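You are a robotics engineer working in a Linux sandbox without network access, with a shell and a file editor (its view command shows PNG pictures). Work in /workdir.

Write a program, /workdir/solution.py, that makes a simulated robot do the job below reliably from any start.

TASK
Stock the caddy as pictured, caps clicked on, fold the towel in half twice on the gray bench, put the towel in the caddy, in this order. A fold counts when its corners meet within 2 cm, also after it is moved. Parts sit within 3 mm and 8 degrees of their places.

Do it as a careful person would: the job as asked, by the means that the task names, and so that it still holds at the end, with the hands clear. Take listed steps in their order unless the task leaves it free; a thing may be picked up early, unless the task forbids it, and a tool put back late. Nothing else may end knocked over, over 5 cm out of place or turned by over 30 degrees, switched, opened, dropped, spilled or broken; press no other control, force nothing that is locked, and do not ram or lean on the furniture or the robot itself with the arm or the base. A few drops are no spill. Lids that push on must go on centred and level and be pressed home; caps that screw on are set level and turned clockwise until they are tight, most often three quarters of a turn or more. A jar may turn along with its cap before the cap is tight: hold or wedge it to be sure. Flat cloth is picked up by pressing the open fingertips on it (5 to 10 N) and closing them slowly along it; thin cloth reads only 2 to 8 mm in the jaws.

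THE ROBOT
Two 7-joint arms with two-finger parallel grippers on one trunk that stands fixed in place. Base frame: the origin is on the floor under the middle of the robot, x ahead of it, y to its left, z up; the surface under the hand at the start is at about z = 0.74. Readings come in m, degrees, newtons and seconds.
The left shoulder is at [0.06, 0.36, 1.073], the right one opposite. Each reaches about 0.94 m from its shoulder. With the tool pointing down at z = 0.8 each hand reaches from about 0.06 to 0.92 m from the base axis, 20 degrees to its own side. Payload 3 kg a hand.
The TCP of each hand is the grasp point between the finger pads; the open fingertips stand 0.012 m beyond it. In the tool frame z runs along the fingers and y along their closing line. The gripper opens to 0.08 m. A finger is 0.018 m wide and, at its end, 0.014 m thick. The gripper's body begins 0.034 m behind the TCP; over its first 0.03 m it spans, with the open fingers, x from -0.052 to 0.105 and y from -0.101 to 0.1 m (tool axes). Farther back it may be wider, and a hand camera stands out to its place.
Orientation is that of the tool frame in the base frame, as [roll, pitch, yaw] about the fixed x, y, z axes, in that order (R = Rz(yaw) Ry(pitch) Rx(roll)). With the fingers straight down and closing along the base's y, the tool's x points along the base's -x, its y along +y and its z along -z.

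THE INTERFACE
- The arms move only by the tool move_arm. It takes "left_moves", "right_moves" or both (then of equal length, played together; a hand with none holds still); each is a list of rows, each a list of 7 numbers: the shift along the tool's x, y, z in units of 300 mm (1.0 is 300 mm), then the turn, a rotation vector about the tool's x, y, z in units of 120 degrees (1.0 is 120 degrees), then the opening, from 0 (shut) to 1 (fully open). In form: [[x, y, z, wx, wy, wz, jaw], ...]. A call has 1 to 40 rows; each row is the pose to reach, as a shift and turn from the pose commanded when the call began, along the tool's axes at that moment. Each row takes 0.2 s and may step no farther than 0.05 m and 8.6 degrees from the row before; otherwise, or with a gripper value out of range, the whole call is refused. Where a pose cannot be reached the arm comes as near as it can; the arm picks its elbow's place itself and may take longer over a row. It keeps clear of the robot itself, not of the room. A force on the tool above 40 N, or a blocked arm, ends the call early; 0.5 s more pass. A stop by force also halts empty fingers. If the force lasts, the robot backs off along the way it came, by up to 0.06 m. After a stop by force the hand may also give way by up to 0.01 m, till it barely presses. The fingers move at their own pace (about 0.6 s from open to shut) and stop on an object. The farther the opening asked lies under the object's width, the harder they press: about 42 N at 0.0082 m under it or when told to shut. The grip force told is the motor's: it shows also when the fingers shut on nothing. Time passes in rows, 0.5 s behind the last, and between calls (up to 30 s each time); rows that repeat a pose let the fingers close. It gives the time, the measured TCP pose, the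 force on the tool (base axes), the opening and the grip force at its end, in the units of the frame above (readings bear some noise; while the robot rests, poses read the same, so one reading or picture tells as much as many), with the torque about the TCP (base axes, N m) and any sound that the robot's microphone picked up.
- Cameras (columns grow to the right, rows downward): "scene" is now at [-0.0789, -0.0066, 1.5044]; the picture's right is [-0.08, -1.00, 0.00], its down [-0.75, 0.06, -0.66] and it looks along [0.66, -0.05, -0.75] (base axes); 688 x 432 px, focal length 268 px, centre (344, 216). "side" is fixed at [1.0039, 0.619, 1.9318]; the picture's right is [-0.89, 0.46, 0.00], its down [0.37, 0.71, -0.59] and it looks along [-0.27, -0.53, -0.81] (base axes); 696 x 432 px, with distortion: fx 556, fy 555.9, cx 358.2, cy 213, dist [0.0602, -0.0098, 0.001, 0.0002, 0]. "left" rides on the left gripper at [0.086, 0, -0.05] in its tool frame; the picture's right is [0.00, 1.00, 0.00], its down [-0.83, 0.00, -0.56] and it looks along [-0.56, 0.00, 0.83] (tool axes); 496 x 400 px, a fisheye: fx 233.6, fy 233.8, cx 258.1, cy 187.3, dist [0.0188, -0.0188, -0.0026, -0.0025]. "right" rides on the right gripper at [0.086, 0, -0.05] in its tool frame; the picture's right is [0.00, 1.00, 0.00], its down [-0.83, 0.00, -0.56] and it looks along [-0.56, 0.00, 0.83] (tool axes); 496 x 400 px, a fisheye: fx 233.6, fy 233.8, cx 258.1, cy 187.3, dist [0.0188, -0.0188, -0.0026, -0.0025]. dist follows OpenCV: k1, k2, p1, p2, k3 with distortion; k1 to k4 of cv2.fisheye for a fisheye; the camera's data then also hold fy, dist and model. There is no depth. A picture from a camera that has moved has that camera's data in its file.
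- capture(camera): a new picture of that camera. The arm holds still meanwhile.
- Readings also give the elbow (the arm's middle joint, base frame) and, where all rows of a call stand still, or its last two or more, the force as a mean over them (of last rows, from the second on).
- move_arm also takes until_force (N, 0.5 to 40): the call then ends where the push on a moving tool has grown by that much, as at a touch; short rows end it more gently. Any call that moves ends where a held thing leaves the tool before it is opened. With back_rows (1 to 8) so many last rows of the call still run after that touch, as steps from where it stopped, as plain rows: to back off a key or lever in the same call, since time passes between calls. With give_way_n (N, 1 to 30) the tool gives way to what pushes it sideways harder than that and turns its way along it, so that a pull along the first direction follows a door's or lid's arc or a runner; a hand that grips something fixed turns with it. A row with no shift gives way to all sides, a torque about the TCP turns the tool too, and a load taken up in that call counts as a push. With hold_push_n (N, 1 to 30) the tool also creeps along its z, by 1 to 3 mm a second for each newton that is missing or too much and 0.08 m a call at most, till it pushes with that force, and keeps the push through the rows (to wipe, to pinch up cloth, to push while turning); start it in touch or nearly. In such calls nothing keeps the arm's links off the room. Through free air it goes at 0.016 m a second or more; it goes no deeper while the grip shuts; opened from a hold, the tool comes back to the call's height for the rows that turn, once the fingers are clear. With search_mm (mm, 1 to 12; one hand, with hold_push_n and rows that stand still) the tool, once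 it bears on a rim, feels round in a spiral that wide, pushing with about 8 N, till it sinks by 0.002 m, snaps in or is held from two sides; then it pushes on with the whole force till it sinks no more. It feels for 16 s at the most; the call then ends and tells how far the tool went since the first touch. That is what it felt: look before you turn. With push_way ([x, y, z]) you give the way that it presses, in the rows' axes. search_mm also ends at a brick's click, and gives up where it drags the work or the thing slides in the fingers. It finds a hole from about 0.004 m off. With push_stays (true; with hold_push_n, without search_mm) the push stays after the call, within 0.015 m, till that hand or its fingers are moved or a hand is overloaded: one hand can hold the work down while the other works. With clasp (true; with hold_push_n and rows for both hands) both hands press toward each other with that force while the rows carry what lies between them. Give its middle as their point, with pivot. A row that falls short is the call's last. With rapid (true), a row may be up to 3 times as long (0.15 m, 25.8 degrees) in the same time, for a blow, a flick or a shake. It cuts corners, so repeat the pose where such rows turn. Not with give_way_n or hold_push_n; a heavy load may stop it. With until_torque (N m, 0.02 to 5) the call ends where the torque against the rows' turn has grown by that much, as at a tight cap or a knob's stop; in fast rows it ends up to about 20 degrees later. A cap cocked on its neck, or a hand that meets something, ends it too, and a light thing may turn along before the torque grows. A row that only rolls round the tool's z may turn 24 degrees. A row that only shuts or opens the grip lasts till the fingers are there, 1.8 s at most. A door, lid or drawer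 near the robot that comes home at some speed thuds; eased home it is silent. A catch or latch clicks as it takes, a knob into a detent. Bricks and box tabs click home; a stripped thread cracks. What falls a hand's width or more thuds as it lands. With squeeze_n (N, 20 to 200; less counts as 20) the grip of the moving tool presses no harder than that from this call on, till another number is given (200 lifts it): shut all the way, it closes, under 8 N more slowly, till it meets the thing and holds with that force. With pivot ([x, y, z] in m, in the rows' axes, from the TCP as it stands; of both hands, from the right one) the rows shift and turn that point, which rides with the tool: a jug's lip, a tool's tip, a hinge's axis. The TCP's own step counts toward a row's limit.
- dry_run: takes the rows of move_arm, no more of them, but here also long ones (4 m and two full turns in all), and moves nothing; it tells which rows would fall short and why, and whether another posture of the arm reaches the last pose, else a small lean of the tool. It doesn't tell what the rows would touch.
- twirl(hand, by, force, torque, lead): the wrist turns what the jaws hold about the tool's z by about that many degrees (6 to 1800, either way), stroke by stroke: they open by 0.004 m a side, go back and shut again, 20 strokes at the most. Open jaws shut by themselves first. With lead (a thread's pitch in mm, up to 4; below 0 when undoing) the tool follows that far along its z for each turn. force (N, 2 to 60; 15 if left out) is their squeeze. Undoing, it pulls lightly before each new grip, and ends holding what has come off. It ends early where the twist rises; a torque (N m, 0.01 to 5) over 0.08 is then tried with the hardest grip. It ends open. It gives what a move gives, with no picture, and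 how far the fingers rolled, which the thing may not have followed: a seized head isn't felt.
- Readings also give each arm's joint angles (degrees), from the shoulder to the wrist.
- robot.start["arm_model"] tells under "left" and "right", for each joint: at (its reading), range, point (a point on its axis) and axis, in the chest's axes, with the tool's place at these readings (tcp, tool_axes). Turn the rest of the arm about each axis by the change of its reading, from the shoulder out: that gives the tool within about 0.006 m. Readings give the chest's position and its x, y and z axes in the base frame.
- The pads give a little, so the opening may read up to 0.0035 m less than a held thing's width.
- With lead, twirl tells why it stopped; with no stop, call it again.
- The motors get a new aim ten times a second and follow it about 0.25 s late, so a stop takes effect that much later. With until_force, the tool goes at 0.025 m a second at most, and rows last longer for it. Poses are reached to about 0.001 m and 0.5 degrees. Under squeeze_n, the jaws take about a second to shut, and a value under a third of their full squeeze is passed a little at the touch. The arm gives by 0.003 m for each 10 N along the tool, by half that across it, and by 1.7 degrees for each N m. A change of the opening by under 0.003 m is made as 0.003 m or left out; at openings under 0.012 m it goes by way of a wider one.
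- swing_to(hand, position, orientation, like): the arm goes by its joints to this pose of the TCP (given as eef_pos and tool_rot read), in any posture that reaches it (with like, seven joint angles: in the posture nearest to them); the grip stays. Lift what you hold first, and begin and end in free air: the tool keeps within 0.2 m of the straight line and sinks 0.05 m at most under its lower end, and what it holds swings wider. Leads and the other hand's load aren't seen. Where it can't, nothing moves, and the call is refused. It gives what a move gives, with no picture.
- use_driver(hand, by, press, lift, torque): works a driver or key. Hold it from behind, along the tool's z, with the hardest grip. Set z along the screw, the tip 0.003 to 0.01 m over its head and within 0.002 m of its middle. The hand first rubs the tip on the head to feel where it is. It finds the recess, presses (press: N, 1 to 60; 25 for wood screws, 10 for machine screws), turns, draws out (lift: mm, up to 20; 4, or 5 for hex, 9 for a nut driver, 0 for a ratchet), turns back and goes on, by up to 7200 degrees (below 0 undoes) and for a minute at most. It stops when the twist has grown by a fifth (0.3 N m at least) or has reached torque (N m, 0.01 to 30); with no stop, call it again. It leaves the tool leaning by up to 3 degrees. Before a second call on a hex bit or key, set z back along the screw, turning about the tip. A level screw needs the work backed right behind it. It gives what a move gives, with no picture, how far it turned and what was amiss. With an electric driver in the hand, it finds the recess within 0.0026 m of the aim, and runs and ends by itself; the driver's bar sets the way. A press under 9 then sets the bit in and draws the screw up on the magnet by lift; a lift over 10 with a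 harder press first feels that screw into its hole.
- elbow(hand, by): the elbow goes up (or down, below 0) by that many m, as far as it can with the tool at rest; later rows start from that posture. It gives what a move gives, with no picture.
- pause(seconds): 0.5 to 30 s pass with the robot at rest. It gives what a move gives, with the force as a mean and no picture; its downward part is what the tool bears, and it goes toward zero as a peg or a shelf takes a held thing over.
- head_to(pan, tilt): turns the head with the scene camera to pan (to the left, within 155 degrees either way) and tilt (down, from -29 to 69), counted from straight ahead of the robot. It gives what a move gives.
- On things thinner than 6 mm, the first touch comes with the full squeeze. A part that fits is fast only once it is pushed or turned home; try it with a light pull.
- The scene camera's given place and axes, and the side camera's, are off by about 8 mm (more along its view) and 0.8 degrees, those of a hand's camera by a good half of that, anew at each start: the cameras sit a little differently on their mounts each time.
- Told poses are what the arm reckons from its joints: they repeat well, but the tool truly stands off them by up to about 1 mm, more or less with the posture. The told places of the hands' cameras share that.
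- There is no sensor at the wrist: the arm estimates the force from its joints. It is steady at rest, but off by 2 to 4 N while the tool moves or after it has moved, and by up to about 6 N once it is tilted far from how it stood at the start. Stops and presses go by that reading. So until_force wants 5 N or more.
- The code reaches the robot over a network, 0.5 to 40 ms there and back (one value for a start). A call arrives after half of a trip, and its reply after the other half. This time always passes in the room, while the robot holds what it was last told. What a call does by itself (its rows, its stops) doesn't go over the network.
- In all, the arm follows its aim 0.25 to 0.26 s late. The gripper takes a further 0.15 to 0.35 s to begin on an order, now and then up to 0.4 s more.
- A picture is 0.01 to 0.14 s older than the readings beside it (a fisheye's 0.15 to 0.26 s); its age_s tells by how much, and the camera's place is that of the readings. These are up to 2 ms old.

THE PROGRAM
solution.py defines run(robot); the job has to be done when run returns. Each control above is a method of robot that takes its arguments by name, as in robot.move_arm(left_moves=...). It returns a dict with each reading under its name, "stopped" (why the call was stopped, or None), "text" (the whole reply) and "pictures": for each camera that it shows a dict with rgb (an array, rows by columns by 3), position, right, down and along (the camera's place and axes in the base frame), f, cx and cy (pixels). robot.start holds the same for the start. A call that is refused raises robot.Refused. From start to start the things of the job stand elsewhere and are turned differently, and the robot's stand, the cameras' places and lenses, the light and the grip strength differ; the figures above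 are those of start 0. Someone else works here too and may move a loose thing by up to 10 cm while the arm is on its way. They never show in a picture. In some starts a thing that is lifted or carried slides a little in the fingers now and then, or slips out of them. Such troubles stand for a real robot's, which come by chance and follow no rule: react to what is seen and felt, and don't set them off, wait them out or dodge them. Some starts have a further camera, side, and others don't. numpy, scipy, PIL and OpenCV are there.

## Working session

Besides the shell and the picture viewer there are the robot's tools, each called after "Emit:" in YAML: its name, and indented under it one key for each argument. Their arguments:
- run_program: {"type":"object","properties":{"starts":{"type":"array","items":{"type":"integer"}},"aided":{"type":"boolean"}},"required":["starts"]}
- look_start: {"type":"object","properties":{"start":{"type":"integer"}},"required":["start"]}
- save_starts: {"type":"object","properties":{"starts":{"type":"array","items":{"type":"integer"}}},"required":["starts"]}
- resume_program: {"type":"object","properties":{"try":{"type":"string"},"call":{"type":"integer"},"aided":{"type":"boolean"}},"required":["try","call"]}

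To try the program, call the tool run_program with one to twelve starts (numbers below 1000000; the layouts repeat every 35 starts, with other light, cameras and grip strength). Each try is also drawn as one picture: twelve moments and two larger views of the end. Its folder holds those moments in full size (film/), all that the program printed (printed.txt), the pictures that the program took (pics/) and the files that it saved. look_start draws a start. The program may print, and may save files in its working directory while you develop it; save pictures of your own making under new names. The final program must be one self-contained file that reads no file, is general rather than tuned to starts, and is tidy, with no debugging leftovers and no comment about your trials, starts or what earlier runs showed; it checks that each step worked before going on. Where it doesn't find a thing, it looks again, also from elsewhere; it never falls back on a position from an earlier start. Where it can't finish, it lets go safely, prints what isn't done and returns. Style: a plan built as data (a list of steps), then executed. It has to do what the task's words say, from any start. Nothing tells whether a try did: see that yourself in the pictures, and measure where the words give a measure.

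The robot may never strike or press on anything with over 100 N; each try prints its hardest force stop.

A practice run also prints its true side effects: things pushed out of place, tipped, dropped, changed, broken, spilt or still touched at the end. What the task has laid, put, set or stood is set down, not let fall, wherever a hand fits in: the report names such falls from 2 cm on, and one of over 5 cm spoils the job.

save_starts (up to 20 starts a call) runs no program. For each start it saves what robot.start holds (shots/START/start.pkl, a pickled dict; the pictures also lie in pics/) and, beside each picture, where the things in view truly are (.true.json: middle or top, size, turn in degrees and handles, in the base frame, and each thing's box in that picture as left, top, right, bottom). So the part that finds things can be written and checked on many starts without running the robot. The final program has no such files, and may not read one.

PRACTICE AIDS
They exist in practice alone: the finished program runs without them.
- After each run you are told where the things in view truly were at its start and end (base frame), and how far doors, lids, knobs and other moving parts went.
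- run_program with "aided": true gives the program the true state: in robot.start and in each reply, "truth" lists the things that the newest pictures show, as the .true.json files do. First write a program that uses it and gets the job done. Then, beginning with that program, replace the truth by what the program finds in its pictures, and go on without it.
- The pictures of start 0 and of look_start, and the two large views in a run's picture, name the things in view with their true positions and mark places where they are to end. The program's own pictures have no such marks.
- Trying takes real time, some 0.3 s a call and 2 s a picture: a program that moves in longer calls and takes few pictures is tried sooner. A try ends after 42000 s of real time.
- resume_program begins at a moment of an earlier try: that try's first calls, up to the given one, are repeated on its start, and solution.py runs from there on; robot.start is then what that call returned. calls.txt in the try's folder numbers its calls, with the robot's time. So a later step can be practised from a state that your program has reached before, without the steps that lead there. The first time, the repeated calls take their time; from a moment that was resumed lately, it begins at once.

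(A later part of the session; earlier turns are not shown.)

View /workdir/runs/108_start1272/film.png

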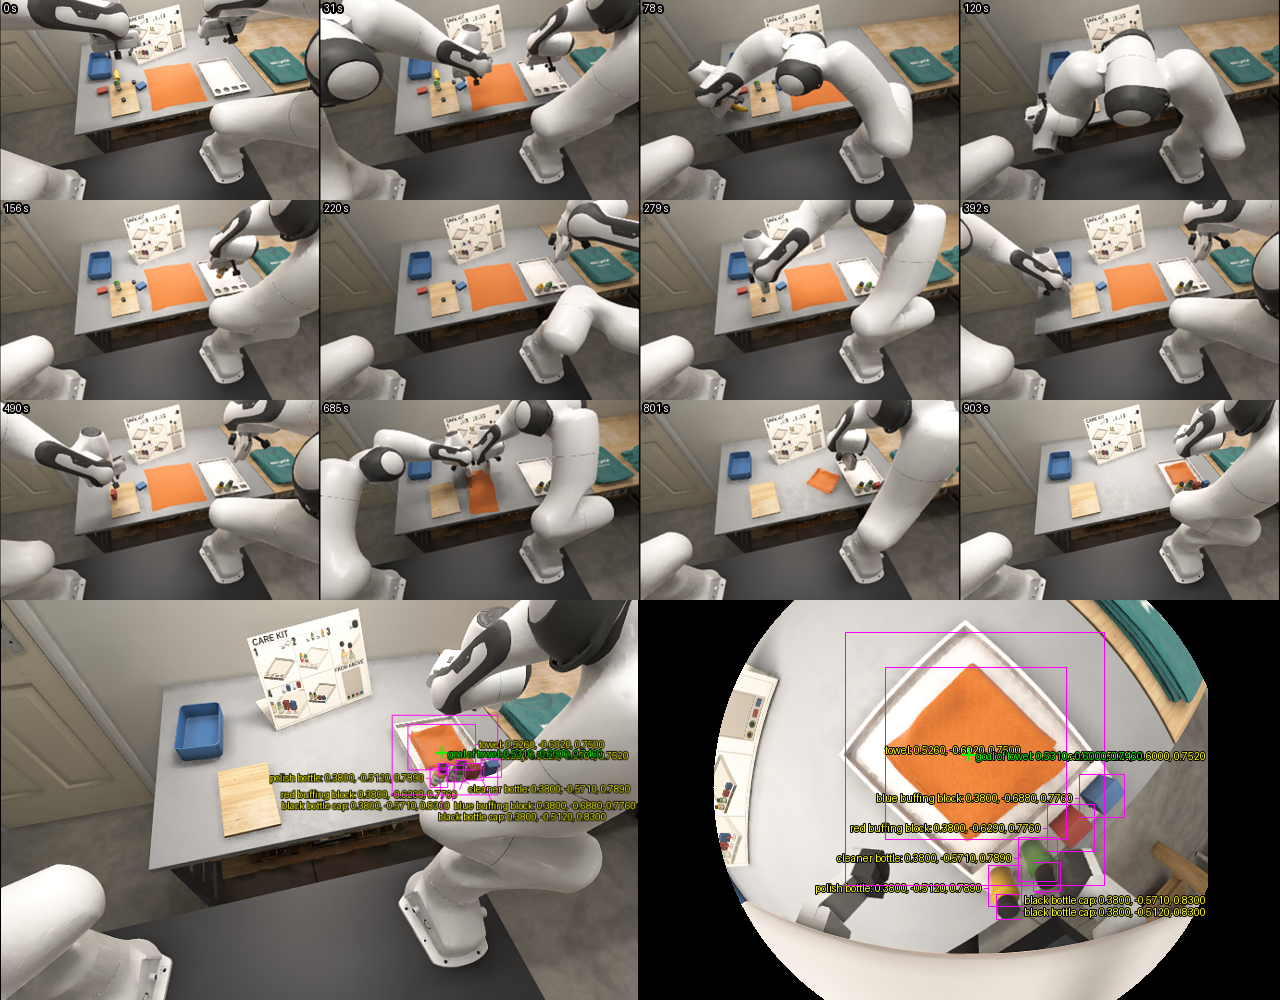

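```bash
cd /workdir && sed -n 1,400p solution.py
```

```text
"""Stock the caddy, fold the towel in half twice on the bench and lay it in the caddy."""
import copy
import dataclasses
import itertools

import cv2
import numpy as np
from scipy import ndimage, optimize, spatial
from scipy.spatial.transform import Rotation

X, Y, Z = np.eye(3)
HANDS = ("left", "right")
OTHER = {"left": "right", "right": "left"}
SIDE = {"left": 1, "right": -1}
BENCH = 0.74
OPEN = 0.08


# ---------------------------------------------------------------- geometry

def ramp(value, zero, one):
    return np.clip((value - zero) / (one - zero), 0, 1)


def unit(v):
    v = np.asarray(v, float)
    return v / np.linalg.norm(v, axis=-1, keepdims=True)


def norm(v):
    return np.linalg.norm(v, axis=-1)


def level(v):
    """The horizontal unit vector along v."""
    return unit([v[0], v[1], 0.0])


def at_height(p, z):
    return np.array([p[0], p[1], z])


def turn(axis, degrees):
    return Rotation.from_rotvec(np.asarray(axis, float) * degrees, degrees=True).as_matrix()


def heading(degrees):
    return np.array([np.cos(np.radians(degrees)), np.sin(np.radians(degrees)), 0.0])


def bearing(v):
    return np.degrees(np.arctan2(v[1], v[0]))


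def wrap(degrees, period=360.0):
    return (degrees + period / 2) % period - period / 2


def pose(p, rot):
    t = np.eye(4)
    t[:3, :3], t[:3, 3] = rot, p
    return t


def spun(axis, degrees):
    return pose((0, 0, 0), turn(axis, degrees))


def tilt_of(t):
    return np.degrees(np.arccos(np.clip(t[..., 2, 2], -1, 1)))


def shifted(t, by):
    return pose(t[:3, 3] + by, t[:3, :3])


def inverse(t):
    return pose(-t[:3, :3].T @ t[:3, 3], t[:3, :3].T)


def apply(t, points):
    return np.asarray(points) @ t[:3, :3].T + t[:3, 3]


def down(yaw=0.0, tilt=0.0):
    """Fingers down. At yaw 0 they close along y, the camera on the robot's side; tilt raises the camera."""
    return turn(Z, yaw) @ np.diag([-1.0, 1.0, -1.0]) @ turn(Y, tilt)


def angle_between(a, b):
    return np.degrees(Rotation.from_matrix(a[:3, :3].T @ b[:3, :3]).magnitude())


def blend(a, b, s):
    spin = Rotation.from_matrix(a[:3, :3].T @ b[:3, :3]).as_rotvec()
    return pose(a[:3, 3] + (b[:3, 3] - a[:3, 3]) * s, a[:3, :3] @ Rotation.from_rotvec(spin * s).as_matrix())


class Arm:
    """Kinematics of one arm, for many postures at once; angles in radians."""

    def __init__(self, start, hand):
        model = start["arm_model"][hand]
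        chest = pose(start["chest position"], np.array(start["chest axes"]).T)
        self.hand = hand
        self.zero = np.radians(model["at"])
        self.low, self.high = np.radians(model["range"]).T
        self.points = apply(chest, model["point"])
        self.axes = unit(np.array(model["axis"]) @ chest[:3, :3].T)
        self.tool = chest @ pose(model["tcp"], np.array(model["tool_axes"]).T)
        self.cross = np.array([np.cross(np.eye(3), a) for a in self.axes])
        self.base = self.points[0]

    def forward(self, q):
        """Tool rotations and places, and each joint's axis and point."""
        d = q - self.zero
        rot, pos = np.tile(np.eye(3), (len(q), 1, 1)), np.zeros((len(q), 3))
        axes, points = [], []
        for i, k in enumerate(self.cross):
            axes.append(rot @ self.axes[i])
            points.append(rot @ self.points[i] + pos)
            step = np.eye(3) + np.sin(d[:, i, None, None]) * k + (1 - np.cos(d[:, i, None, None])) * (k @ k)
            rot = rot @ step
            pos = points[-1] - rot @ self.points[i]
        return rot @ self.tool[:3, :3], rot @ self.tool[:3, 3] + pos, np.stack(axes, 1), np.stack(points, 1)

    def roll(self, q):
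        """By how many degrees the last joint is off the middle of its range."""
        return np.degrees(q[:, 6] - (self.low[6] + self.high[6]) / 2)

    def wrist(self, tools):
        """The way from the shoulder to the wrist, on the tool's axis."""
        return tools[..., :3, 3] - 0.2 * tools[..., :3, 2] - self.base

    def cramped(self, targets):
        """From 0 to 1: how near the shoulder the wrist has to be, so that the elbow swings inward."""
        return ramp(norm(self.wrist(targets)), 0.37, 0.32)

    def seed(self, targets):
        """Elbow-up postures that face the targets, with the last joint turned to suit."""
        wrist, inward = self.wrist(targets), -SIDE[self.hand]
        swing = np.outer(self.cramped(targets), [-55 * inward, -70, 75 * inward, 55, 65 * inward, 0, 0])
        q = np.radians([0.0, 25, 0, 110, 0, 45, 0] + swing)
        q[:, 0] += np.arctan2(wrist[:, 1], wrist[:, 0]) * self.axes[0, 2]
        rot, _, axes, _ = self.forward(q)
        want, have, spin = targets[:, :3, 0], rot[:, :, 0], axes[:, 6]
        roll = np.arctan2(np.sum(np.cross(have, want) * spin, 1), np.sum(have * want, 1))
        middle = (self.low[6] + self.high[6]) / 2
        q[:, 6] = wrap(roll - middle, 2 * np.pi) + middle
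        return q

    def solve(self, targets, q=None, rounds=30):
        """Elbow-up postures for the targets, and the room (degrees) each leaves to the joints' ends."""
        targets = np.asarray(targets).reshape(-1, 4, 4)
        q = self.seed(targets) if q is None else np.array(np.broadcast_to(q, (len(targets), 7)))
        cramped = self.cramped(targets)
        for i in range(rounds + 1):
            rot, pos, axes, points = self.forward(q)
            spin = Rotation.from_matrix(targets[:, :3, :3] @ rot.transpose(0, 2, 1)).as_rotvec()
            error = np.hstack([targets[:, :3, 3] - pos, 0.3 * spin])
            if i == rounds:
                break
            jac = np.concatenate([np.cross(axes, pos[:, None] - points), 0.3 * axes], 2).transpose(0, 2, 1)
            jt = jac.transpose(0, 2, 1)
            inv = jt @ np.linalg.inv(jac @ jt + 2e-4 * np.eye(6))
            wish = np.zeros_like(q)
            if i < rounds - 6:
                wish[:, 2] = -0.5 * q[:, 2] * (1 - cramped)
                wish[:, 4] = (-1.3 * SIDE[self.hand] - q[:, 4]) * cramped
            step = wish + (inv @ (error - (jac @ wish[..., None])[..., 0])[..., None])[..., 0]
            q = q + step * np.minimum(1, 0.4 / (np.abs(step).max(1, keepdims=True) + 1e-9))
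        room = np.minimum(q - self.low, self.high - q)
        room[:, 3] = np.minimum(2 * room[:, 3], q[:, 3] - np.radians(30))
        return q, np.where(norm(error) < 0.001, np.degrees(room.min(1)), -1000 * norm(error))

    def eased(self, tool):
        """The pose, brought toward the shoulder or away from it till the arm neither stretches nor folds."""
        reach = norm(self.wrist(tool))
        inward = level(self.base - tool[:3, 3])
        if reach < 0.68:
            return shifted(tool, inward * min(reach - 0.3, 0))
        tools = np.array([shifted(tool, inward * by) for by in np.arange(0, 0.2, 0.01)])
        q, room = self.solve(tools, rounds=15)
        return tools[np.argmax((q[:, 3] > np.radians(38)) & (room > -1))]


# ---------------------------------------------------------------- cameras

CAMERA = np.array([0.086, 0.0, -0.05])

# hue from, hue to, saturation from, saturation to
COLOURS = {"red": (-15, 15, 0.35, 1.1), "orange": (16, 32, 0.38, 1.1), "yellow": (34, 66, 0.47, 1.1),
           "green": (68, 140, 0.17, 1.1), "blue": (195, 235, 0.22, 1.1), "wood": (28, 55, 0.16, 0.5)}
GLOSS = {"yellow": 0.2, "green": 0.2, "black": 1.0}


def lookup(image, pixels):
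    """An image's values at any array of pixel places; nothing outside of it."""
    flat = np.reshape(pixels, (-1, 2)).astype(np.float32)
    rows = np.resize(flat, (len(flat) // 512 + 1, 512, 2))
    values = cv2.remap(image, rows, None, cv2.INTER_LINEAR).reshape(-1, *image.shape[2:])[:len(flat)]
    return values.reshape(np.shape(pixels)[:-1] + image.shape[2:])


class View:
    """One white-balanced picture with the place and lens of its camera."""

    def __init__(self, picture, hand=None, tool=None, opening=None):
        self.hand, self.tool, self.opening = hand, tool, opening
        self.eye = np.array(picture["position"], float)
        u, _, vt = np.linalg.svd(np.array([picture["right"], picture["down"], picture["along"]], float))
        self.axes = u @ vt
        self.focal = np.array([picture["f"], picture.get("fy", picture["f"])])
        self.centre = np.array([picture["cx"], picture["cy"]])
        self.fisheye = picture.get("model") == "fisheye"
        self.dist = np.array(picture["dist"][:4]) if self.fisheye else np.zeros(4)
        rgb = cv2.GaussianBlur(np.asarray(picture["rgb"], np.float32) / 255, (0, 0), 0.6)
        high, low = rgb.max(2), rgb.min(2)
        gray = rgb[(high - low < 0.2 * high) & (low > 0.27) & (high < 0.96)]
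        cast = np.median(gray / gray.max(1, keepdims=True), 0) if len(gray) > 100 else np.ones(3, np.float32)
        self.rgb = np.minimum(rgb / cast, 1)
        self.maps = {}

    def corrected(self, mount):
        """The same picture from a camera shifted (m) and turned (rad) along its own axes."""
        view = copy.copy(self)
        view.eye = self.eye + mount[:3] @ self.axes
        view.axes = Rotation.from_rotvec(mount[3:]).as_matrix() @ self.axes
        view.maps = {k: v for k, v in self.maps.items() if k != "clear"}
        return view

    def without(self, points):
        """The same picture, less the part that the points' hull covers."""
        view = copy.copy(self)
        hull = cv2.convexHull(self.project(points).round().astype(np.int32))
        view.maps = {**self.maps, "clear": cv2.erode(cv2.fillConvexPoly(self.map("clear").copy(), hull, 0), None)}
        return view

    def bend(self, angle):
        a, k = angle * angle, self.dist
        return angle * (1 + a * (k[0] + a * (k[1] + a * (k[2] + a * k[3]))))

    def project(self, points):
        c = (np.asarray(points) - self.eye) @ self.axes.T
        r = np.maximum(np.hypot(c[..., 0], c[..., 1]), 1e-9)
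        angle = np.minimum(np.arctan2(r, c[..., 2]), 1.4)
        radius = self.bend(angle) if self.fisheye else np.tan(angle)
        return c[..., :2] * (radius / r)[..., None] * self.focal + self.centre

    def rays(self, pixels):
        d = (np.asarray(pixels, float) - self.centre) / self.focal
        r = np.maximum(norm(d), 1e-9)
        angle = np.arctan(r)
        if self.fisheye:
            table = np.linspace(0, 1.4, 400)
            angle = np.interp(r, self.bend(table), table)
        return np.concatenate([d * (np.sin(angle) / r)[..., None], np.cos(angle)[..., None]], -1) @ self.axes

    def on_plane(self, pixels, z):
        d = self.rays(pixels)
        return self.eye + d * ((z - self.eye[2]) / np.minimum(d[..., 2], -1e-3))[..., None]

    def sample(self, name, points):
        return lookup(self.map(name), self.project(points))

    def map(self, name):
        """How well each pixel fits a colour's name, from 0 to 1."""
        if name not in self.maps:
            self.maps[name] = (self.uncovered() if name == "clear" else self.likeness(name)).astype(np.float32)
        return self.maps[name]

    def likeness(self, name):
        hue, saturation, value = cv2.split(cv2.cvtColor(self.rgb, cv2.COLOR_RGB2HSV))
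        if name == "light":
            return value
        if name == "shade":
            return np.sqrt(self.rgb)
        if name == "pale":
            return self.rgb[..., 2] + 0.05
        if name in ("black", "white"):
            around = cv2.morphologyEx(cv2.blur(value, (3, 3)), cv2.MORPH_CLOSE, np.ones((61, 61), np.uint8))
            share = value / (cv2.blur(around, (15, 15)) + 0.01)
            if name == "white":
                return ramp(share, 0.6, 1.0) * ramp(saturation, 0.3, 0.2)
            return ramp(share, 0.85, 0.45) * ramp(saturation * (value + 0.1), 0.17, 0.11)
        first, last, low, high = COLOURS[name]
        off = abs(wrap(hue - (first + last) / 2)) - (last - first) / 2
        return (ramp(off, 2, -2) * ramp(saturation, low - 0.06, low + 0.06) * ramp(saturation, high + 0.05, high - 0.05)
                * ramp(value, 0.06, 0.14))

    def uncovered(self):
        """1 where neither the gripper nor the lens's rim is in the picture."""
        clear = np.zeros(self.rgb.shape[:2], np.uint8)
        if self.hand is None:
            return clear + 1
        cv2.circle(clear, tuple(self.centre.astype(int).tolist()), 238, 1, -1)
        half = self.opening / 2
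        links = [[(half - 0.0005, 0.009), (half + 0.015, 0.009), (half + 0.015, -0.01), (half - 0.0005, -0.01)],
                 [(half + 0.008, -0.008), (half + 0.016, -0.008), (half + 0.027, -0.024), (half + 0.027, -0.04),
                  (half + 0.01, -0.04)]]
        solids = [[(x, s * y, z) for x in (-0.0095, 0.0095) for y, z in link] for link in links for s in (-1, 1)]
        solids += [[(x, y + dy, -0.0335) for x in (-0.1, 0.0) for dy in (0, 0.02)] + [(0.02, y + dy, z)
                   for dy in (0, 0.02) for z in (-0.036, -0.1)] for y in np.arange(-0.14, 0.14, 0.02)]
        for solid in solids:
            corners = self.project(apply(self.tool, solid)).round().astype(np.int32)
            cv2.fillConvexPoly(clear, cv2.convexHull(corners), 0)
        return cv2.erode(clear, np.ones((3, 3), np.uint8), borderValue=0)

    def edges(self, colour, pixels, normals, reach, covered=False):
        """How far out along each normal the colour ends (with None, any colour), and how sure that is."""
        steps = np.arange(-reach - 2, reach + 2.01, 0.5)
        lines = pixels[:, None] + normals[:, None] * steps[:, None]
        rgb = lookup(self.rgb, lines)
        jump = norm(rgb[:, 6:-2] - rgb[:, 2:-6])
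        fall = np.ones_like(jump)
        if colour:
            own = lookup(self.map(colour), lines)
            fall = np.clip(own[:, :-8] - own[:, 8:], GLOSS.get(colour, 0), 1)
        if not covered:
            clear = lookup(self.map("clear"), lines) > 0.9
            fall = fall * clear[:, :-8] * clear[:, 8:]
        steps = steps[4:-4]
        best = np.argmax(np.sqrt(jump) * fall * (1 - 0.4 * (steps / reach) ** 2), 1)
        each = np.arange(len(pixels))
        near = abs(steps - steps[best, None]) <= 1.5
        peak = (jump * near).max(1, keepdims=True)
        share = np.maximum(jump - 0.7 * peak, 0) * near + 1e-9 * near
        return share @ steps / share.sum(1), ramp(peak[:, 0], 0.02, 0.08) * ramp(fall[each, best], 0.05, 0.4)

    def outline(self, colour, least=400):
        """Pixels and outward normals along the free rim of the colour's largest patch."""
        mask = cv2.morphologyEx((self.map(colour) > 0.5).astype(np.uint8), cv2.MORPH_OPEN, np.ones((3, 3), np.uint8))
        rims = [r for r in cv2.findContours(mask, cv2.RETR_EXTERNAL, cv2.CHAIN_APPROX_NONE)[0]
                if cv2.contourArea(r) > least]
        if not rims:
            return np.zeros((0, 2)), np.zeros((0, 2))
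        rim = ndimage.gaussian_filter1d(max(rims, key=cv2.contourArea)[:, 0].astype(float), 2, 0, mode="wrap")
        along = unit(np.roll(rim, -2, 0) - np.roll(rim, 2, 0) + 1e-9)
        normals = along[:, ::-1] * [-1, 1]
        offset, sure = self.edges(colour, rim, normals, 3)
        free = (sure > 0.5) & (lookup(self.map("clear"), rim + 5 * normals) > 0.9)
        return (rim + normals * offset[:, None])[free], normals[free]


# ---------------------------------------------------------------- the hand cameras' mounts

# Edges of the open finger pads in the tool frame, and the ways that lead off the pads.
PAD_EDGES = np.array([(0.009, s * y, z) for s in (-1, 1) for y, z in
                      [(0.0494, z) for z in np.linspace(-0.005, 0.005, 9)] +
                      [(y, 0.008) for y in np.linspace(0.0425, 0.047, 6)]])
PAD_WAYS = np.array([way for s in (-1, 1) for way in [s * Y] * 9 + [Z] * 6])


def calibrate(views):
    """The error of a hand camera's mount, from its own open fingers and the flat towel's rim in several views."""
    fingers = views[0].corrected(np.zeros(6))
    fingers.rgb = np.mean([v.rgb / v.rgb.mean() / 2 for v in views], 0)
    fingers.maps = {"pad": -np.log(fingers.rgb.mean(2) + 0.02)}
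    pads, ways = apply(fingers.tool, PAD_EDGES), PAD_WAYS @ fingers.tool[:3, :3].T
    shifts = np.mgrid[-12:12.1, -12:12.1, -25:25.1].reshape(3, -1).T / 1000
    seen = pads - (shifts @ fingers.axes)[:, None]
    contrast = np.clip(fingers.sample("pad", seen - 0.001 * ways) - fingers.sample("pad", seen + 0.001 * ways), -1, 0.8)
    mount = np.r_[shifts[np.argmax(contrast.sum(1))], 0, 0, 0]
    rims = [(v, *v.outline("orange")) for v in views]
    rims = [rim for rim in rims if len(rim[1]) > 50]

    def on_bench(mount, out=0.0):
        return [v.corrected(mount).on_plane(px + out * n, BENCH + 0.002)[:, :2] for v, px, n in rims]

    for limit in (0.012, 0.005, 0.003):
        view = fingers.corrected(mount)
        pixels = view.project(pads)
        normals = unit(view.project(pads + 0.001 * ways) - pixels)
        offset, sure = view.edges("pad", pixels, normals, 4, covered=True)
        marks = pixels + normals * offset[:, None]
        places = on_bench(mount)
        across = [unit(ndimage.gaussian_filter1d(p, 3, 0, order=1)[:, ::-1] + 1e-12) * [1, -1] for p in places]
        scales = [abs(np.sum((q - p) * a, 1)) for p, q, a in zip(places, on_bench(mount, 1.0), across)]
        pairs = []
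        for i, j in itertools.permutations(range(len(rims)), 2):
            gap, k = spatial.cKDTree(places[j]).query(places[i])
            alike = np.nonzero((gap < limit) & (np.sum(across[i] * across[j][k], 1) > 0.9))[0][::3]
            pairs.append((i, j, alike, k[alike]))

        def errors(mount):
            now = on_bench(mount)
            rim = [np.sum((now[i][a] - now[j][b]) * across[j][b], 1) / np.hypot(scales[i][a], scales[j][b])
                   for i, j, a, b in pairs]
            own = np.sum((fingers.corrected(mount).project(pads) - marks) * normals, 1) * sure
            return np.concatenate(rim + [np.tile(own, 20), mount / 0.01])

        mount = optimize.least_squares(errors, mount, loss="soft_l1", f_scale=0.5, x_scale=0.001).x
    return mount


# ---------------------------------------------------------------- shapes

def subdivided(line, step):
    line = np.asarray(line, float)
    return np.vstack([np.linspace(a, b, int(np.ceil(norm(b - a) / step)), endpoint=False)
```

```bash
cd /workdir && sed -n 400,820p solution.py
```

```text
    return np.vstack([np.linspace(a, b, int(np.ceil(norm(b - a) / step)), endpoint=False)
                      for a, b in zip(line, line[1:])] + [line[-1]])


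def circle(diameter, sides=32):
    return np.array([heading(a)[:2] for a in np.linspace(0, 360, sides + 1)]) * diameter / 2


def rectangle(x, y):
    return np.array([(1, -1), (1, 1), (-1, 1), (-1, -1), (1, -1)]) * [x / 2, y / 2]


class Shape:
    """Short pieces of edge, each with the normals of the faces that meet there, and a cloud of surface points."""

    def __init__(self, starts, ends, first, second, outward, cloud):
        self.middles, self.pieces = (starts + ends) / 2, ends - starts
        self.first, self.second, self.outward, self.cloud = first, second, outward, cloud
        self.creases = np.zeros(len(starts), bool)

    def hollowed(self, diameter, z):
        """Adds the mouth of a hollow in the lower end, and makes the sharp edges count within the outline, too."""
        ring = np.insert(circle(diameter, 24), 2, z, 1)
        middles, below = (ring[1:] + ring[:-1]) / 2, np.tile(-Z, (24, 1))
        self.creases = np.r_[np.sum(self.first * self.second, 1) < 0.5, np.ones(24, bool)]
        self.middles, self.pieces = np.vstack([self.middles, middles]), np.vstack([self.pieces, np.diff(ring, axis=0)])
        self.first, self.second = np.vstack([self.first, below]), np.vstack([self.second, below])
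        self.outward = np.vstack([self.outward, middles * (1, 1, 0)])
        return self

    def rim(self, place, eye, creases=True):
        """Middles, pieces and outward directions of the edges that show from the eye."""
        sight = unit(apply(inverse(place), eye) - self.middles)
        first, second = np.sum(self.first * sight, 1), np.sum(self.second * sight, 1)
        on = (first * second < 0) | (self.creases & creases & (np.minimum(first, second) > 0.15))
        out = unit(np.cross(self.pieces[on], sight[on]))
        out *= np.sign(np.sum(out * self.outward[on], 1))[:, None]
        return apply(place, self.middles[on]), self.pieces[on] @ place[:3, :3].T, out @ place[:3, :3].T


def solid(section, profile, step):
    """A closed section, scaled along z by a profile of (scale, z) from the bottom to the top."""
    size = norm(section).max()
    profile = subdivided(np.array([(0, profile[0][1]), *profile, (0, profile[-1][1])]) * [size, 1], step)
    section = subdivided(section, step)[:-1] / size
    grid = np.concatenate(np.broadcast_arrays(profile[:, None, :1] * section, profile[:, None, 1:]), 2)[..., :3]
    beside = np.roll(grid, -1, 1)
    faces = unit(np.cross(beside[1:] - grid[:-1], grid[1:] - beside[:-1]))
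    starts, ends, first, second = (np.vstack([a.reshape(-1, 3), b.reshape(-1, 3)]) for a, b in (
        (beside[1:-1], grid[:-1]), (grid[1:-1], grid[1:]), (faces[:-1], np.roll(faces, 1, 1)), (faces[1:], faces)))
    convex = np.sum(np.cross(first, second) * unit(ends - starts), 1) > 0.01
    points = grid.reshape(-1, 3)
    cloud = points[np.unique(np.round(points / step), axis=0, return_index=True)[1]]
    return Shape(*(a[convex] for a in (starts, ends, first, second, first + second)), cloud)


def plate(loops, z, step, cloud):
    """The edges of a level face; it lies to the left of each loop."""
    lines = [np.insert(subdivided(loop, step), 2, z, 1) for loop in loops]
    starts, ends = np.vstack([line[:-1] for line in lines]), np.vstack([line[1:] for line in lines])
    up = np.tile(Z, (len(starts), 1))
    return Shape(starts, ends, up, -up, np.cross(ends - starts, Z), cloud)


def turned(rot, first, last, step):
    return [turn(Z, yaw) @ rot for yaw in np.arange(first, last, step)]


@dataclasses.dataclass(eq=False)
class Kind:
    """A sort of thing: its shape about its middle, how it can rest, the search's step and the fit that counts."""
    name: str
    shape: Shape
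    rests: list
    step: float
    sure: float

    def lift(self, rot):
        return -(self.shape.cloud @ rot[2]).min()


UPRIGHT = np.eye(3)
BOARD_TOP = BENCH + 0.012
POCKETS = {"yellow": (-0.1225, 0.0885), "green": (-0.1225, 0.03), "red": (-0.1225, -0.03), "blue": (-0.1225, -0.0885)}
POCKET_DEPTH = 0.018
BAY, BAY_SIZE = np.array([0.029, 0.0, -0.006]), np.array([0.236, 0.224])
BAY_RIM = BAY + np.insert(subdivided(rectangle(*BAY_SIZE), 0.004), 2, POCKET_DEPTH, 1)

BOTTLE = Kind("bottle", solid(circle(0.036), [(0.95, -0.0435), (1, -0.0425), (1, 0.0225), (0.5, 0.0325), (0.5, 0.0435)],
                              0.005), [UPRIGHT] + turned(turn(Y, 90), 0, 360, 15), 0.004, 0.33)
BLOCK = Kind("block", solid(rectangle(0.0396, 0.0246), [(1, -0.0298), (1, 0.0298)], 0.004),
             [r for rot in (UPRIGHT, turn(X, 90), turn(Y, 90)) for r in turned(rot, 0, 180, 15)], 0.004, 0.55)
CAP = Kind("cap", solid(circle(0.026, 24), [(1, -0.008), (1, 0.008)], 0.004).hollowed(0.0185, -0.008),
           [UPRIGHT] + turned(turn(Y, 90), 0, 180, 20) + turned(turn(Y, 35), 0, 360, 40), 0.003, 0.55)
BOARD = Kind("board", plate([rectangle(0.24, 0.16)], 0.006, 0.01,
                            solid(rectangle(0.24, 0.16), [(1, -0.006), (1, 0.006)], 0.006).cloud),
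             turned(UPRIGHT, -90, 90, 6), 0.01, 0.45)
TUB = Kind("tub", solid(rectangle(0.218, 0.138), [(0.93, -0.03), (1, 0.03)], 0.01),
           turned(UPRIGHT, -90, 90, 10), 0.012, 0.35)
TOWEL = Kind("towel", plate([rectangle(0.342, 0.342)], 0.001, 0.01,
                            solid(rectangle(0.342, 0.342), [(1, -0.001), (1, 0.001)], 0.03).cloud),
             turned(UPRIGHT, -44, 45, 4), 0.01, 0.25)
LEAFLET = Kind("leaflet", plate([rectangle(0.282, 0.42)], 0, 0.01, np.insert(rectangle(0.282, 0.42), 2, 0, 1)),
               turned(turn(Y, -70), -24, 25, 3), 0.008, 0.5)
CADDY = Kind("caddy", plate([rectangle(0.31, 0.24)] + [
    (circle(0.038) if colour in ("yellow", "green") else rectangle(0.0268, 0.0419))[::-1] + at
    for colour, at in POCKETS.items()], 0.012, 0.004,
    solid(rectangle(0.31, 0.24), [(1, -0.012), (1, 0.012)], 0.01).cloud), turned(UPRIGHT, -30, 31, 4), 0.006, 0.6)


# ---------------------------------------------------------------- fitting shapes to pictures

LOOSE = (0.01, 0.01, 0.002, 6, 6, 20)
FLAT = (0.006, 0.006, 0.0002, 0.2, 0.2, 6)
SLID = (0.006, 0.006, 0.0002, 0.2, 0.2, 0.01)
STILL = (0.001, 0.001, 0.0002, 0.2, 0.2, 0.5)


def refine(shape, colour, views, guess, slack, axes=UPRIGHT, reaches=(5, 3, 2)):
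    """The place that lays the shape's outline on the colour's edges, and the share of the outline that fits.

    slack tells how far the guess may be off along (m) and about (degrees) the given axes."""
    prior = np.kron(np.eye(2), axes.T) / (np.array(slack) * np.repeat([1, np.pi / 180], 3))[:, None]
    place = guess
    for reach in reaches:
        rows, offsets, sures, lengths = [], [], [], []
        for view in views:
            points, pieces, outs = shape.rim(place, view.eye)
            pixels = view.project(points)
            along, across = view.project(points + pieces) - pixels, view.project(points + 0.001 * outs) - pixels
            normals = unit(along[:, ::-1] * [-1, 1] + 1e-9)
            gain = np.sum(normals * across, 1)[:, None]
            normals *= np.sign(gain)
            offset, sure = view.edges(colour, pixels, normals, reach)
            rows.append(np.hstack([outs, np.cross(points - place[:3, 3], outs)]) * abs(gain) / 0.001)
            offsets.append(offset)
            sures.append(sure)
            lengths.append(norm(along) * (lookup(view.map("clear"), pixels + 2 * normals) > 0.9))
        rows, offsets, sures, lengths = map(np.concatenate, (rows, offsets, sures, lengths))
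        moved = np.r_[place[:3, 3] - guess[:3, 3], Rotation.from_matrix(place[:3, :3] @ guess[:3, :3].T).as_rotvec()]
        change = np.zeros(6)
        for scale in (0.6 * reach, 0.4 * reach, 0.25 * reach, 0.25 * reach):
            weighted = rows.T * (lengths * sures / (1 + ((offsets - rows @ change) / scale) ** 2))
            change = np.linalg.solve(weighted @ rows + prior.T @ prior, weighted @ offsets - prior.T @ prior @ moved)
        place = pose(place[:3, 3] + change[:3], Rotation.from_rotvec(change[3:]).as_matrix() @ place[:3, :3])
    fitting = sures * ramp(abs(offsets - rows @ change), 1.5, 0.5)
    return place, fitting @ lengths / (lengths.sum() + 10)


def contrast(shape, colour, views, place, shifts, width):
    """For each shift of the place: how much more of the colour lies just inside the outline than outside.

    With no colour: how much of the shape's edges shows at all."""
    total, count = 0, 1e-9
    for view in views:
        points, pieces, outs = shape.rim(place, view.eye, creases=not colour)
        sparse = slice(None, None, len(points) // 60 + 1)
        points, lengths, outs = points[sparse] + shifts[:, None], norm(pieces[sparse]), outs[sparse] * width
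        inner, outer = view.project(points - outs), view.project(points + outs)
        clear = lookup(view.map("clear"), outer) * lengths / lengths.sum()
        step = lookup(view.map(colour or "shade"), inner) - lookup(view.map(colour or "shade"), outer)
        total = total + np.sum((step if colour else ramp(norm(step), 0.02, 0.16)) * clear, 1)
        count = count + clear.sum(1)
    return total / (count + 0.5)


def hunt(kind, colour, views, near, span, heights=(0,)):
    """The best fit of a thing that rests within the span of a place, at one of these heights over the bench."""
    def best_shift(place, colour, step, span):
        line = np.arange(-span, span + 1e-6, step)
        shifts = np.array(list(itertools.product(line, line, heights)))
        scores = contrast(kind.shape, colour, views, place, shifts, 0.75 * step)
        return scores.max(), shifted(place, shifts[scores.argmax()])

    loose = kind in (BOTTLE, BLOCK, CAP)
    guesses = [best_shift(pose(at_height(near, BENCH + kind.lift(rot)), rot), None if kind is CADDY else colour,
                          kind.step, span) for rot in kind.rests]
    slack = LOOSE if loose else (0.02, 0.02, 1e-4, 0.05, 0.05, 10)
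    reaches = (5, 3, 2, 2) if loose else (9, 5, 3, 2)
    if kind is CAP:
        reaches = (3, 2, 2)
        guesses = [best_shift(pose(at_height(guess[:3, 3], BENCH + CAP.lift(guess[:3, :3])),
                                   guess[:3, :3] @ turn(X, flip)), None, 0.0015, 0.006)
                   for _, guess in guesses for flip in (0, 180)]
    guesses.sort(key=lambda guess: -guess[0])
    fits = [refine(kind.shape, colour, views, guess, slack, reaches=reaches) for _, guess in guesses[:4]]
    return max(fits, key=lambda fit: fit[1] - 0.05 * (kind is CAP and abs(wrap(tilt_of(fit[0]), 90)) > 12))


def in_fingers(shape, view, guess):
    """The place of a held thing that may have slid between the pads, and how much better than the guess it fits."""
    grip = inverse(view.tool)
    points, pieces, outs = shape.rim(guess, view.eye)
    pairs = np.array([apply(grip, points + side * 0.0006 * outs) for side in (-1, 1)])
    slides = np.mgrid[-0.014:0.0141:0.001, 0:1, -0.008:0.0181:0.001].reshape(3, -1).T
    swings = np.arange(-30, 31, 2.5)
    shade, scores = view.map("shade"), []
    for swing in swings:
        pixels = view.project(apply(view.tool, (pairs @ turn(Y, swing).T)[:, None] + slides[:, None]))
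        weights = lookup(view.map("clear"), pixels[1]) * norm(pieces) / norm(pieces).sum()
        found = np.sum(ramp(norm(lookup(shade, pixels[0]) - lookup(shade, pixels[1])), 0.02, 0.12) * weights, 1)
        scores.append(found / (weights.sum(1) + 0.1) - 4 * norm(slides) - abs(swing) / 400)
    swing, slide = np.unravel_index(np.argmax(scores), np.shape(scores))
    place = view.tool @ pose(slides[slide], turn(Y, swings[swing])) @ grip @ guess
    slack = (0.001, 0.0003, 0.001, 0.5, 1.5, 0.5)
    (place, share), (_, kept) = (refine(shape, None, [view], start, slack, view.tool[:3, :3], (3, 2))
                                 for start in (place, guess))
    return place, share - max(kept, 0.35)


def blobs(colour, views, low, high, size, count=4):
    """Places between two corners where the views agree on a patch of the colour of about that size."""
    grid = np.mgrid[low[0]:high[0]:0.004, low[1]:high[1]:0.004, 0:1].reshape(3, -1).T
    shape = (len(np.arange(low[0], high[0], 0.004)), -1)
    votes = []
    for z in BENCH + np.array([0.01, 0.022] if colour == "black" else [0.015, 0.04, 0.07]):
        clear = np.array([v.sample("clear", grid + z * Z) for v in views])
        seen = np.array([v.sample(colour, grid + z * Z) for v in views]) * clear
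        vote = (seen.sum(0) / (clear.sum(0) + 0.7)).reshape(shape) ** 2
        votes.append(ndimage.gaussian_filter(vote, size / 0.016) - ndimage.gaussian_filter(vote, size / 0.006))
    votes = np.max(votes, 0)
    peaks = np.flatnonzero((votes == ndimage.maximum_filter(votes, 9)) & (votes > 0.01))
    return grid[peaks[np.argsort(-votes.flat[peaks])][:count]]


def hollow_end_down(place, views):
    """The cap's place with its z toward the closed end, and how plainly the views show which end that is."""
    ring = np.insert(circle(2, 16), 2, 0, 1)
    evidence = 0.0
    for view, end in itertools.product(views, (-1, 1)):
        facing = end * place[:3, 2] @ unit(view.eye - place[:3, 3])
        inner = apply(place, np.vstack([ring * r for r in (0.003, 0.0055, 0.0075)]) + end * 0.008 * Z)
        outer = apply(place, ring * 0.0112 + end * 0.008 * Z)
        shown = min(view.sample("clear", outer).min(), 1 - max(view.sample(c, inner).mean() for c in COLOURS) * 4)
        share = np.percentile(view.sample("light", inner), 12) / (np.percentile(view.sample("light", outer), 35) + 0.01)
        evidence += end * ramp(facing, 0.2, 0.5) * max(shown, 0) * np.clip((share - 0.75) / 0.15, -1, 1)
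    return (place if evidence >= 0 else place @ spun(X, 180)), abs(evidence)


def label_turn(place, view):
    """By how many degrees an edge of the label is seen off where the place has it; None if none shows plainly."""
    fitted, share = refine(BOTTLE.shape, None, [view], place, (0.002, 0.002, 0.0003, 1, 1, 0.01), reaches=(3, 2))
    eye = apply(inverse(fitted), view.eye)
    side, turns = np.sign(eye[1]), np.arange(-28, 29)
    ring = np.array([heading(91 * side + by) for by in turns])
    points = apply(fitted, 0.0184 * ring + np.reshape([-16, -13, -10, 4, 7, 10], (-1, 1, 1)) * Z / 1000)
    pale = view.sample("pale", points)
    fall = np.median(-side * ndimage.gaussian_filter1d(pale / (pale.mean() + 1e-6), 2.5, 1, order=1), 0)
    edge = 8 + np.argmax(fall[8:-8])
    if (share < 0.45 or fall[edge] < 0.03 or level(eye) @ ring[edge] < 0.7 or unit(eye)[2] > 0.9
            or view.sample("clear", points[:, edge]).min() < 0.9):
        return None
    return np.average(turns, weights=np.maximum(fall - 0.6 * fall[edge], 0) * (abs(turns - turns[edge]) < 7))


def label_forward(place, colour, views):
    """The bottle's place with its x through the middle of the label, and by how many degrees that may be off."""
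    angles = np.arange(-180, 180)
    ring = np.insert(circle(0.036, 360)[:-1], 2, 0, 1) * [-1, -1, 1]
    votes = np.zeros(360)
    for view in views:
        bare, printed = ([apply(place, ring + z * Z) for z in zs] for zs in ((-0.022, 0.02), (-0.01, 0.01)))
        facing = np.sum(unit(view.eye - printed[1]) * (unit(ring) @ place[:3, :3].T), 1)
        sight = ramp(facing, 0.1, 0.5) * view.sample("clear", bare + printed).min(0) / norm(view.eye - place[:3, 3])
        paler = np.log(view.sample("pale", printed) + 1e-3).mean(0) - np.log(view.sample("pale", bare) + 1e-3).mean(0)
        shown = view.sample(colour, apply(place, ring * 0.85 + 0.0255 * Z))
        half = max(0.14, np.max(paler * (sight * shown > 0)) / 2.5)
        votes += sight * shown * np.clip(2 * (paler / half - 1), -1, 1)
    scores = (abs(wrap(angles[:, None] - angles)) <= 90) @ votes
    likely = angles[scores >= scores.max() - 8]
    middle = bearing(np.mean([heading(a) for a in likely], 0))
    place, doubt = place @ spun(Z, middle), abs(wrap(likely - middle)).max()
    turns = [by for by in (label_turn(place, view) for view in views) if by is not None]
    if turns and doubt < 20:
        return place @ spun(Z, np.mean(turns)), np.ptp(turns)
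    return place, max(doubt, 8)


# ---------------------------------------------------------------- motion

class Trouble(Exception):
    """A step cannot go on as planned."""


class Body:
    """Both arms, driven by poses in the base frame and openings in metres."""

    def __init__(self, robot):
        self.robot = robot
        self.reply = robot.start
        self.arms = {h: Arm(robot.start, h) for h in HANDS}
        self.jaw = {h: min(self.width(h), OPEN) for h in HANDS}
        self.mount = {h: np.zeros(6) for h in HANDS}
        self.clicked = False

    def tcp(self, hand):
        rot = Rotation.from_euler("xyz", self.reply[hand + "_tool_rot"], degrees=True)
        return pose(self.reply[hand + "_eef_pos"], rot.as_matrix())

    def joints(self, hand):
        return np.radians(self.reply[hand + "_joint angles"])

    def width(self, hand):
        return self.reply[hand + "_gripper_width"]

    def force(self, hand):
        return np.array(self.reply[hand + "_force"])

    def rows(self, hand, path, jaws):
        steps = inverse(self.tcp(hand)) @ np.array(path)
        spins = Rotation.from_matrix(steps[:, :3, :3]).as_rotvec(degrees=True)
        return np.column_stack([steps[:, :3, 3] / 0.3, spins / 120, np.clip(jaws, 0, OPEN) / OPEN]).tolist()

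    def play(self, paths, jaws, **options):
        """Runs one row for each pose, till one falls short; tells why it was stopped, if it was."""
        for first in range(0, len(jaws), 40):
            part, moves = slice(first, first + 40), {}
            for hand, path in paths.items():
                grip = [self.jaw[hand] if j is None else j for j in jaws[part]]
                moves[hand + "_moves"] = self.rows(hand, path[part], grip)
                self.jaw[hand] = grip[-1]
            self.reply = self.robot.move_arm(**moves, **options)
            self.clicked |= "snap" in self.reply.get("heard", "")
            if self.reply["stopped"] or "out of reach" in self.reply["text"]:
                break
        return self.reply["stopped"]

    def forecast(self, paths):
        """What the robot says of the paths, without moving."""
        moves = {hand + "_moves": self.rows(hand, path, [0.06] * len(path)) for hand, path in paths.items()}
        return self.robot.dry_run(**moves)["text"]

    def could_follow(self, paths):
        """Whether the hands could travel to their paths and follow them together."""
        paths = {hand: self.route(hand, path[0], 0.95)[1:] + path[1:] for hand, path in paths.items()}
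        return "fall short" not in self.forecast(paths)

    def move(self, goals, jaw=None, step=0.04, rows=1, **options):
        """Takes each hand through its pose or poses, the hands in step."""
        legs = {h: [self.tcp(h), *np.reshape(g, (-1, 4, 4))] for h, g in goals.items()}
        paths = {h: [] for h in goals}
        for ends in zip(*(zip(leg, leg[1:]) for leg in legs.values())):
            count = max(max(norm(b[:3, 3] - a[:3, 3]) / step, (a[2, 3] - b[2, 3]) / 0.022,
                            angle_between(a, b) / 7.5, rows) for a, b in ends)
            for hand, (a, b) in zip(goals, ends):
                paths[hand] += [blend(a, b, s) for s in np.linspace(0, 1, int(np.ceil(count)) + 1)[1:]]
        return self.play(paths, [jaw] * len(paths[hand]), **options)

    def shift(self, hands, by, **options):
        return self.move({h: shifted(self.tcp(h), by) for h in hands}, **options)

    def route(self, hand, goal, height):
        """Up to the height, across and down, turning the way that the joints would."""
        arm, start, now = self.arms[hand], self.tcp(hand), self.joints(hand)
        a, b = (at_height(t[:3, 3], max(t[2, 3], height)) for t in (start, goal))
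        shares = np.linspace(0, 1, 4)
        rots = arm.forward(now + shares[:, None] * (arm.solve(goal)[0] - now))[0]
        rots[0], rots[-1] = start[:3, :3], goal[:3, :3]
        return [arm.eased(pose(a + (b - a) * s, rot)) for s, rot in zip(shares, rots)] + [goal]

    def travel(self, goals, height=0.0, jaw=None):
        """A move through free air that has to arrive."""
        stopped = self.move({h: self.route(h, g, height) for h, g in goals.items()}, jaw)
        if stopped:
            raise Trouble(stopped)
        for hand, goal in goals.items():
            if not self.is_at(hand, goal):
                self.unwind(hand, goal)

    def is_at(self, hand, goal):
        return norm(self.tcp(hand)[:3, 3] - goal[:3, 3]) < 0.008 and angle_between(self.tcp(hand), goal) < 3

    def rise(self, hand, height):
        """Raises the hand; where it does not get there, it first turns the wrist's joints off their ends."""
        arm = self.arms[hand]
        for margin in 0, 0.3, 0.3:
            place, q = self.tcp(hand)[:3, 3], self.joints(hand)
            if place[2] < height - 0.01:
                q[4:] = np.clip(q, arm.low + margin, arm.high - margin)[4:]
                rot = arm.forward(q[None])[0][0]
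                path = [pose(place + 0.01 * Z, rot), arm.eased(pose(at_height(place, height), rot))]
                self.move({hand: path}, step=0.025)

    def twist(self, hand):
        """By how many degrees the shoulder is off the plain elbow-up posture."""
        return np.degrees(abs(self.joints(hand) - self.arms[hand].solve(self.tcp(hand))[0][0])[:3].max())

    def unwind(self, hand, goal):
        """Reaches the goal from above by a swing into an elbow-up posture."""
        self.rise(hand, 0.97)
        high = self.arms[hand].eased(shifted(goal, Z * max(0.97 - goal[2, 3], 0)))
        try:
            self.reply = self.robot.swing_to(
                hand=hand, position=high[:3, 3].tolist(), like=np.degrees(self.arms[hand].solve(high)[0][0]).tolist(),
                orientation=Rotation.from_matrix(goal[:3, :3]).as_euler("xyz", degrees=True).tolist())
        except self.robot.Refused as refusal:
            raise Trouble(f"the {hand} hand cannot get there: {refusal}") from None
        forearm = self.arms[hand].forward(self.joints(hand)[None])[3][0, 3:5]
        if forearm[:, 2].min() - high[2, 3] + goal[2, 3] < BENCH + 0.12:
            raise Trouble(f"the {hand} forearm would come down on the bench")
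        if self.move({hand: goal}) or not self.is_at(hand, goal):
            raise Trouble(f"the {hand} hand fell short")

    def lower_elbow(self, hand):
        self.reply = self.robot.elbow(hand=hand, by=-0.03)

    def rest(self):
        self.reply = self.robot.pause(seconds=0.5)

    def look(self, hand):
        """A picture of the hand's camera, taken once the arm has come to rest."""
        self.rest()
        picture = self.robot.capture(camera=hand)["pictures"][hand]
        return View(picture, hand, self.tcp(hand), self.width(hand)).corrected(self.mount[hand])


# ---------------------------------------------------------------- what stands on the bench, and how to take it

@dataclasses.dataclass(eq=False)
class Thing:
    """place is in the base frame; seat, in the caddy's, is set once it is stocked; doubt is of its turn, in degrees."""
```

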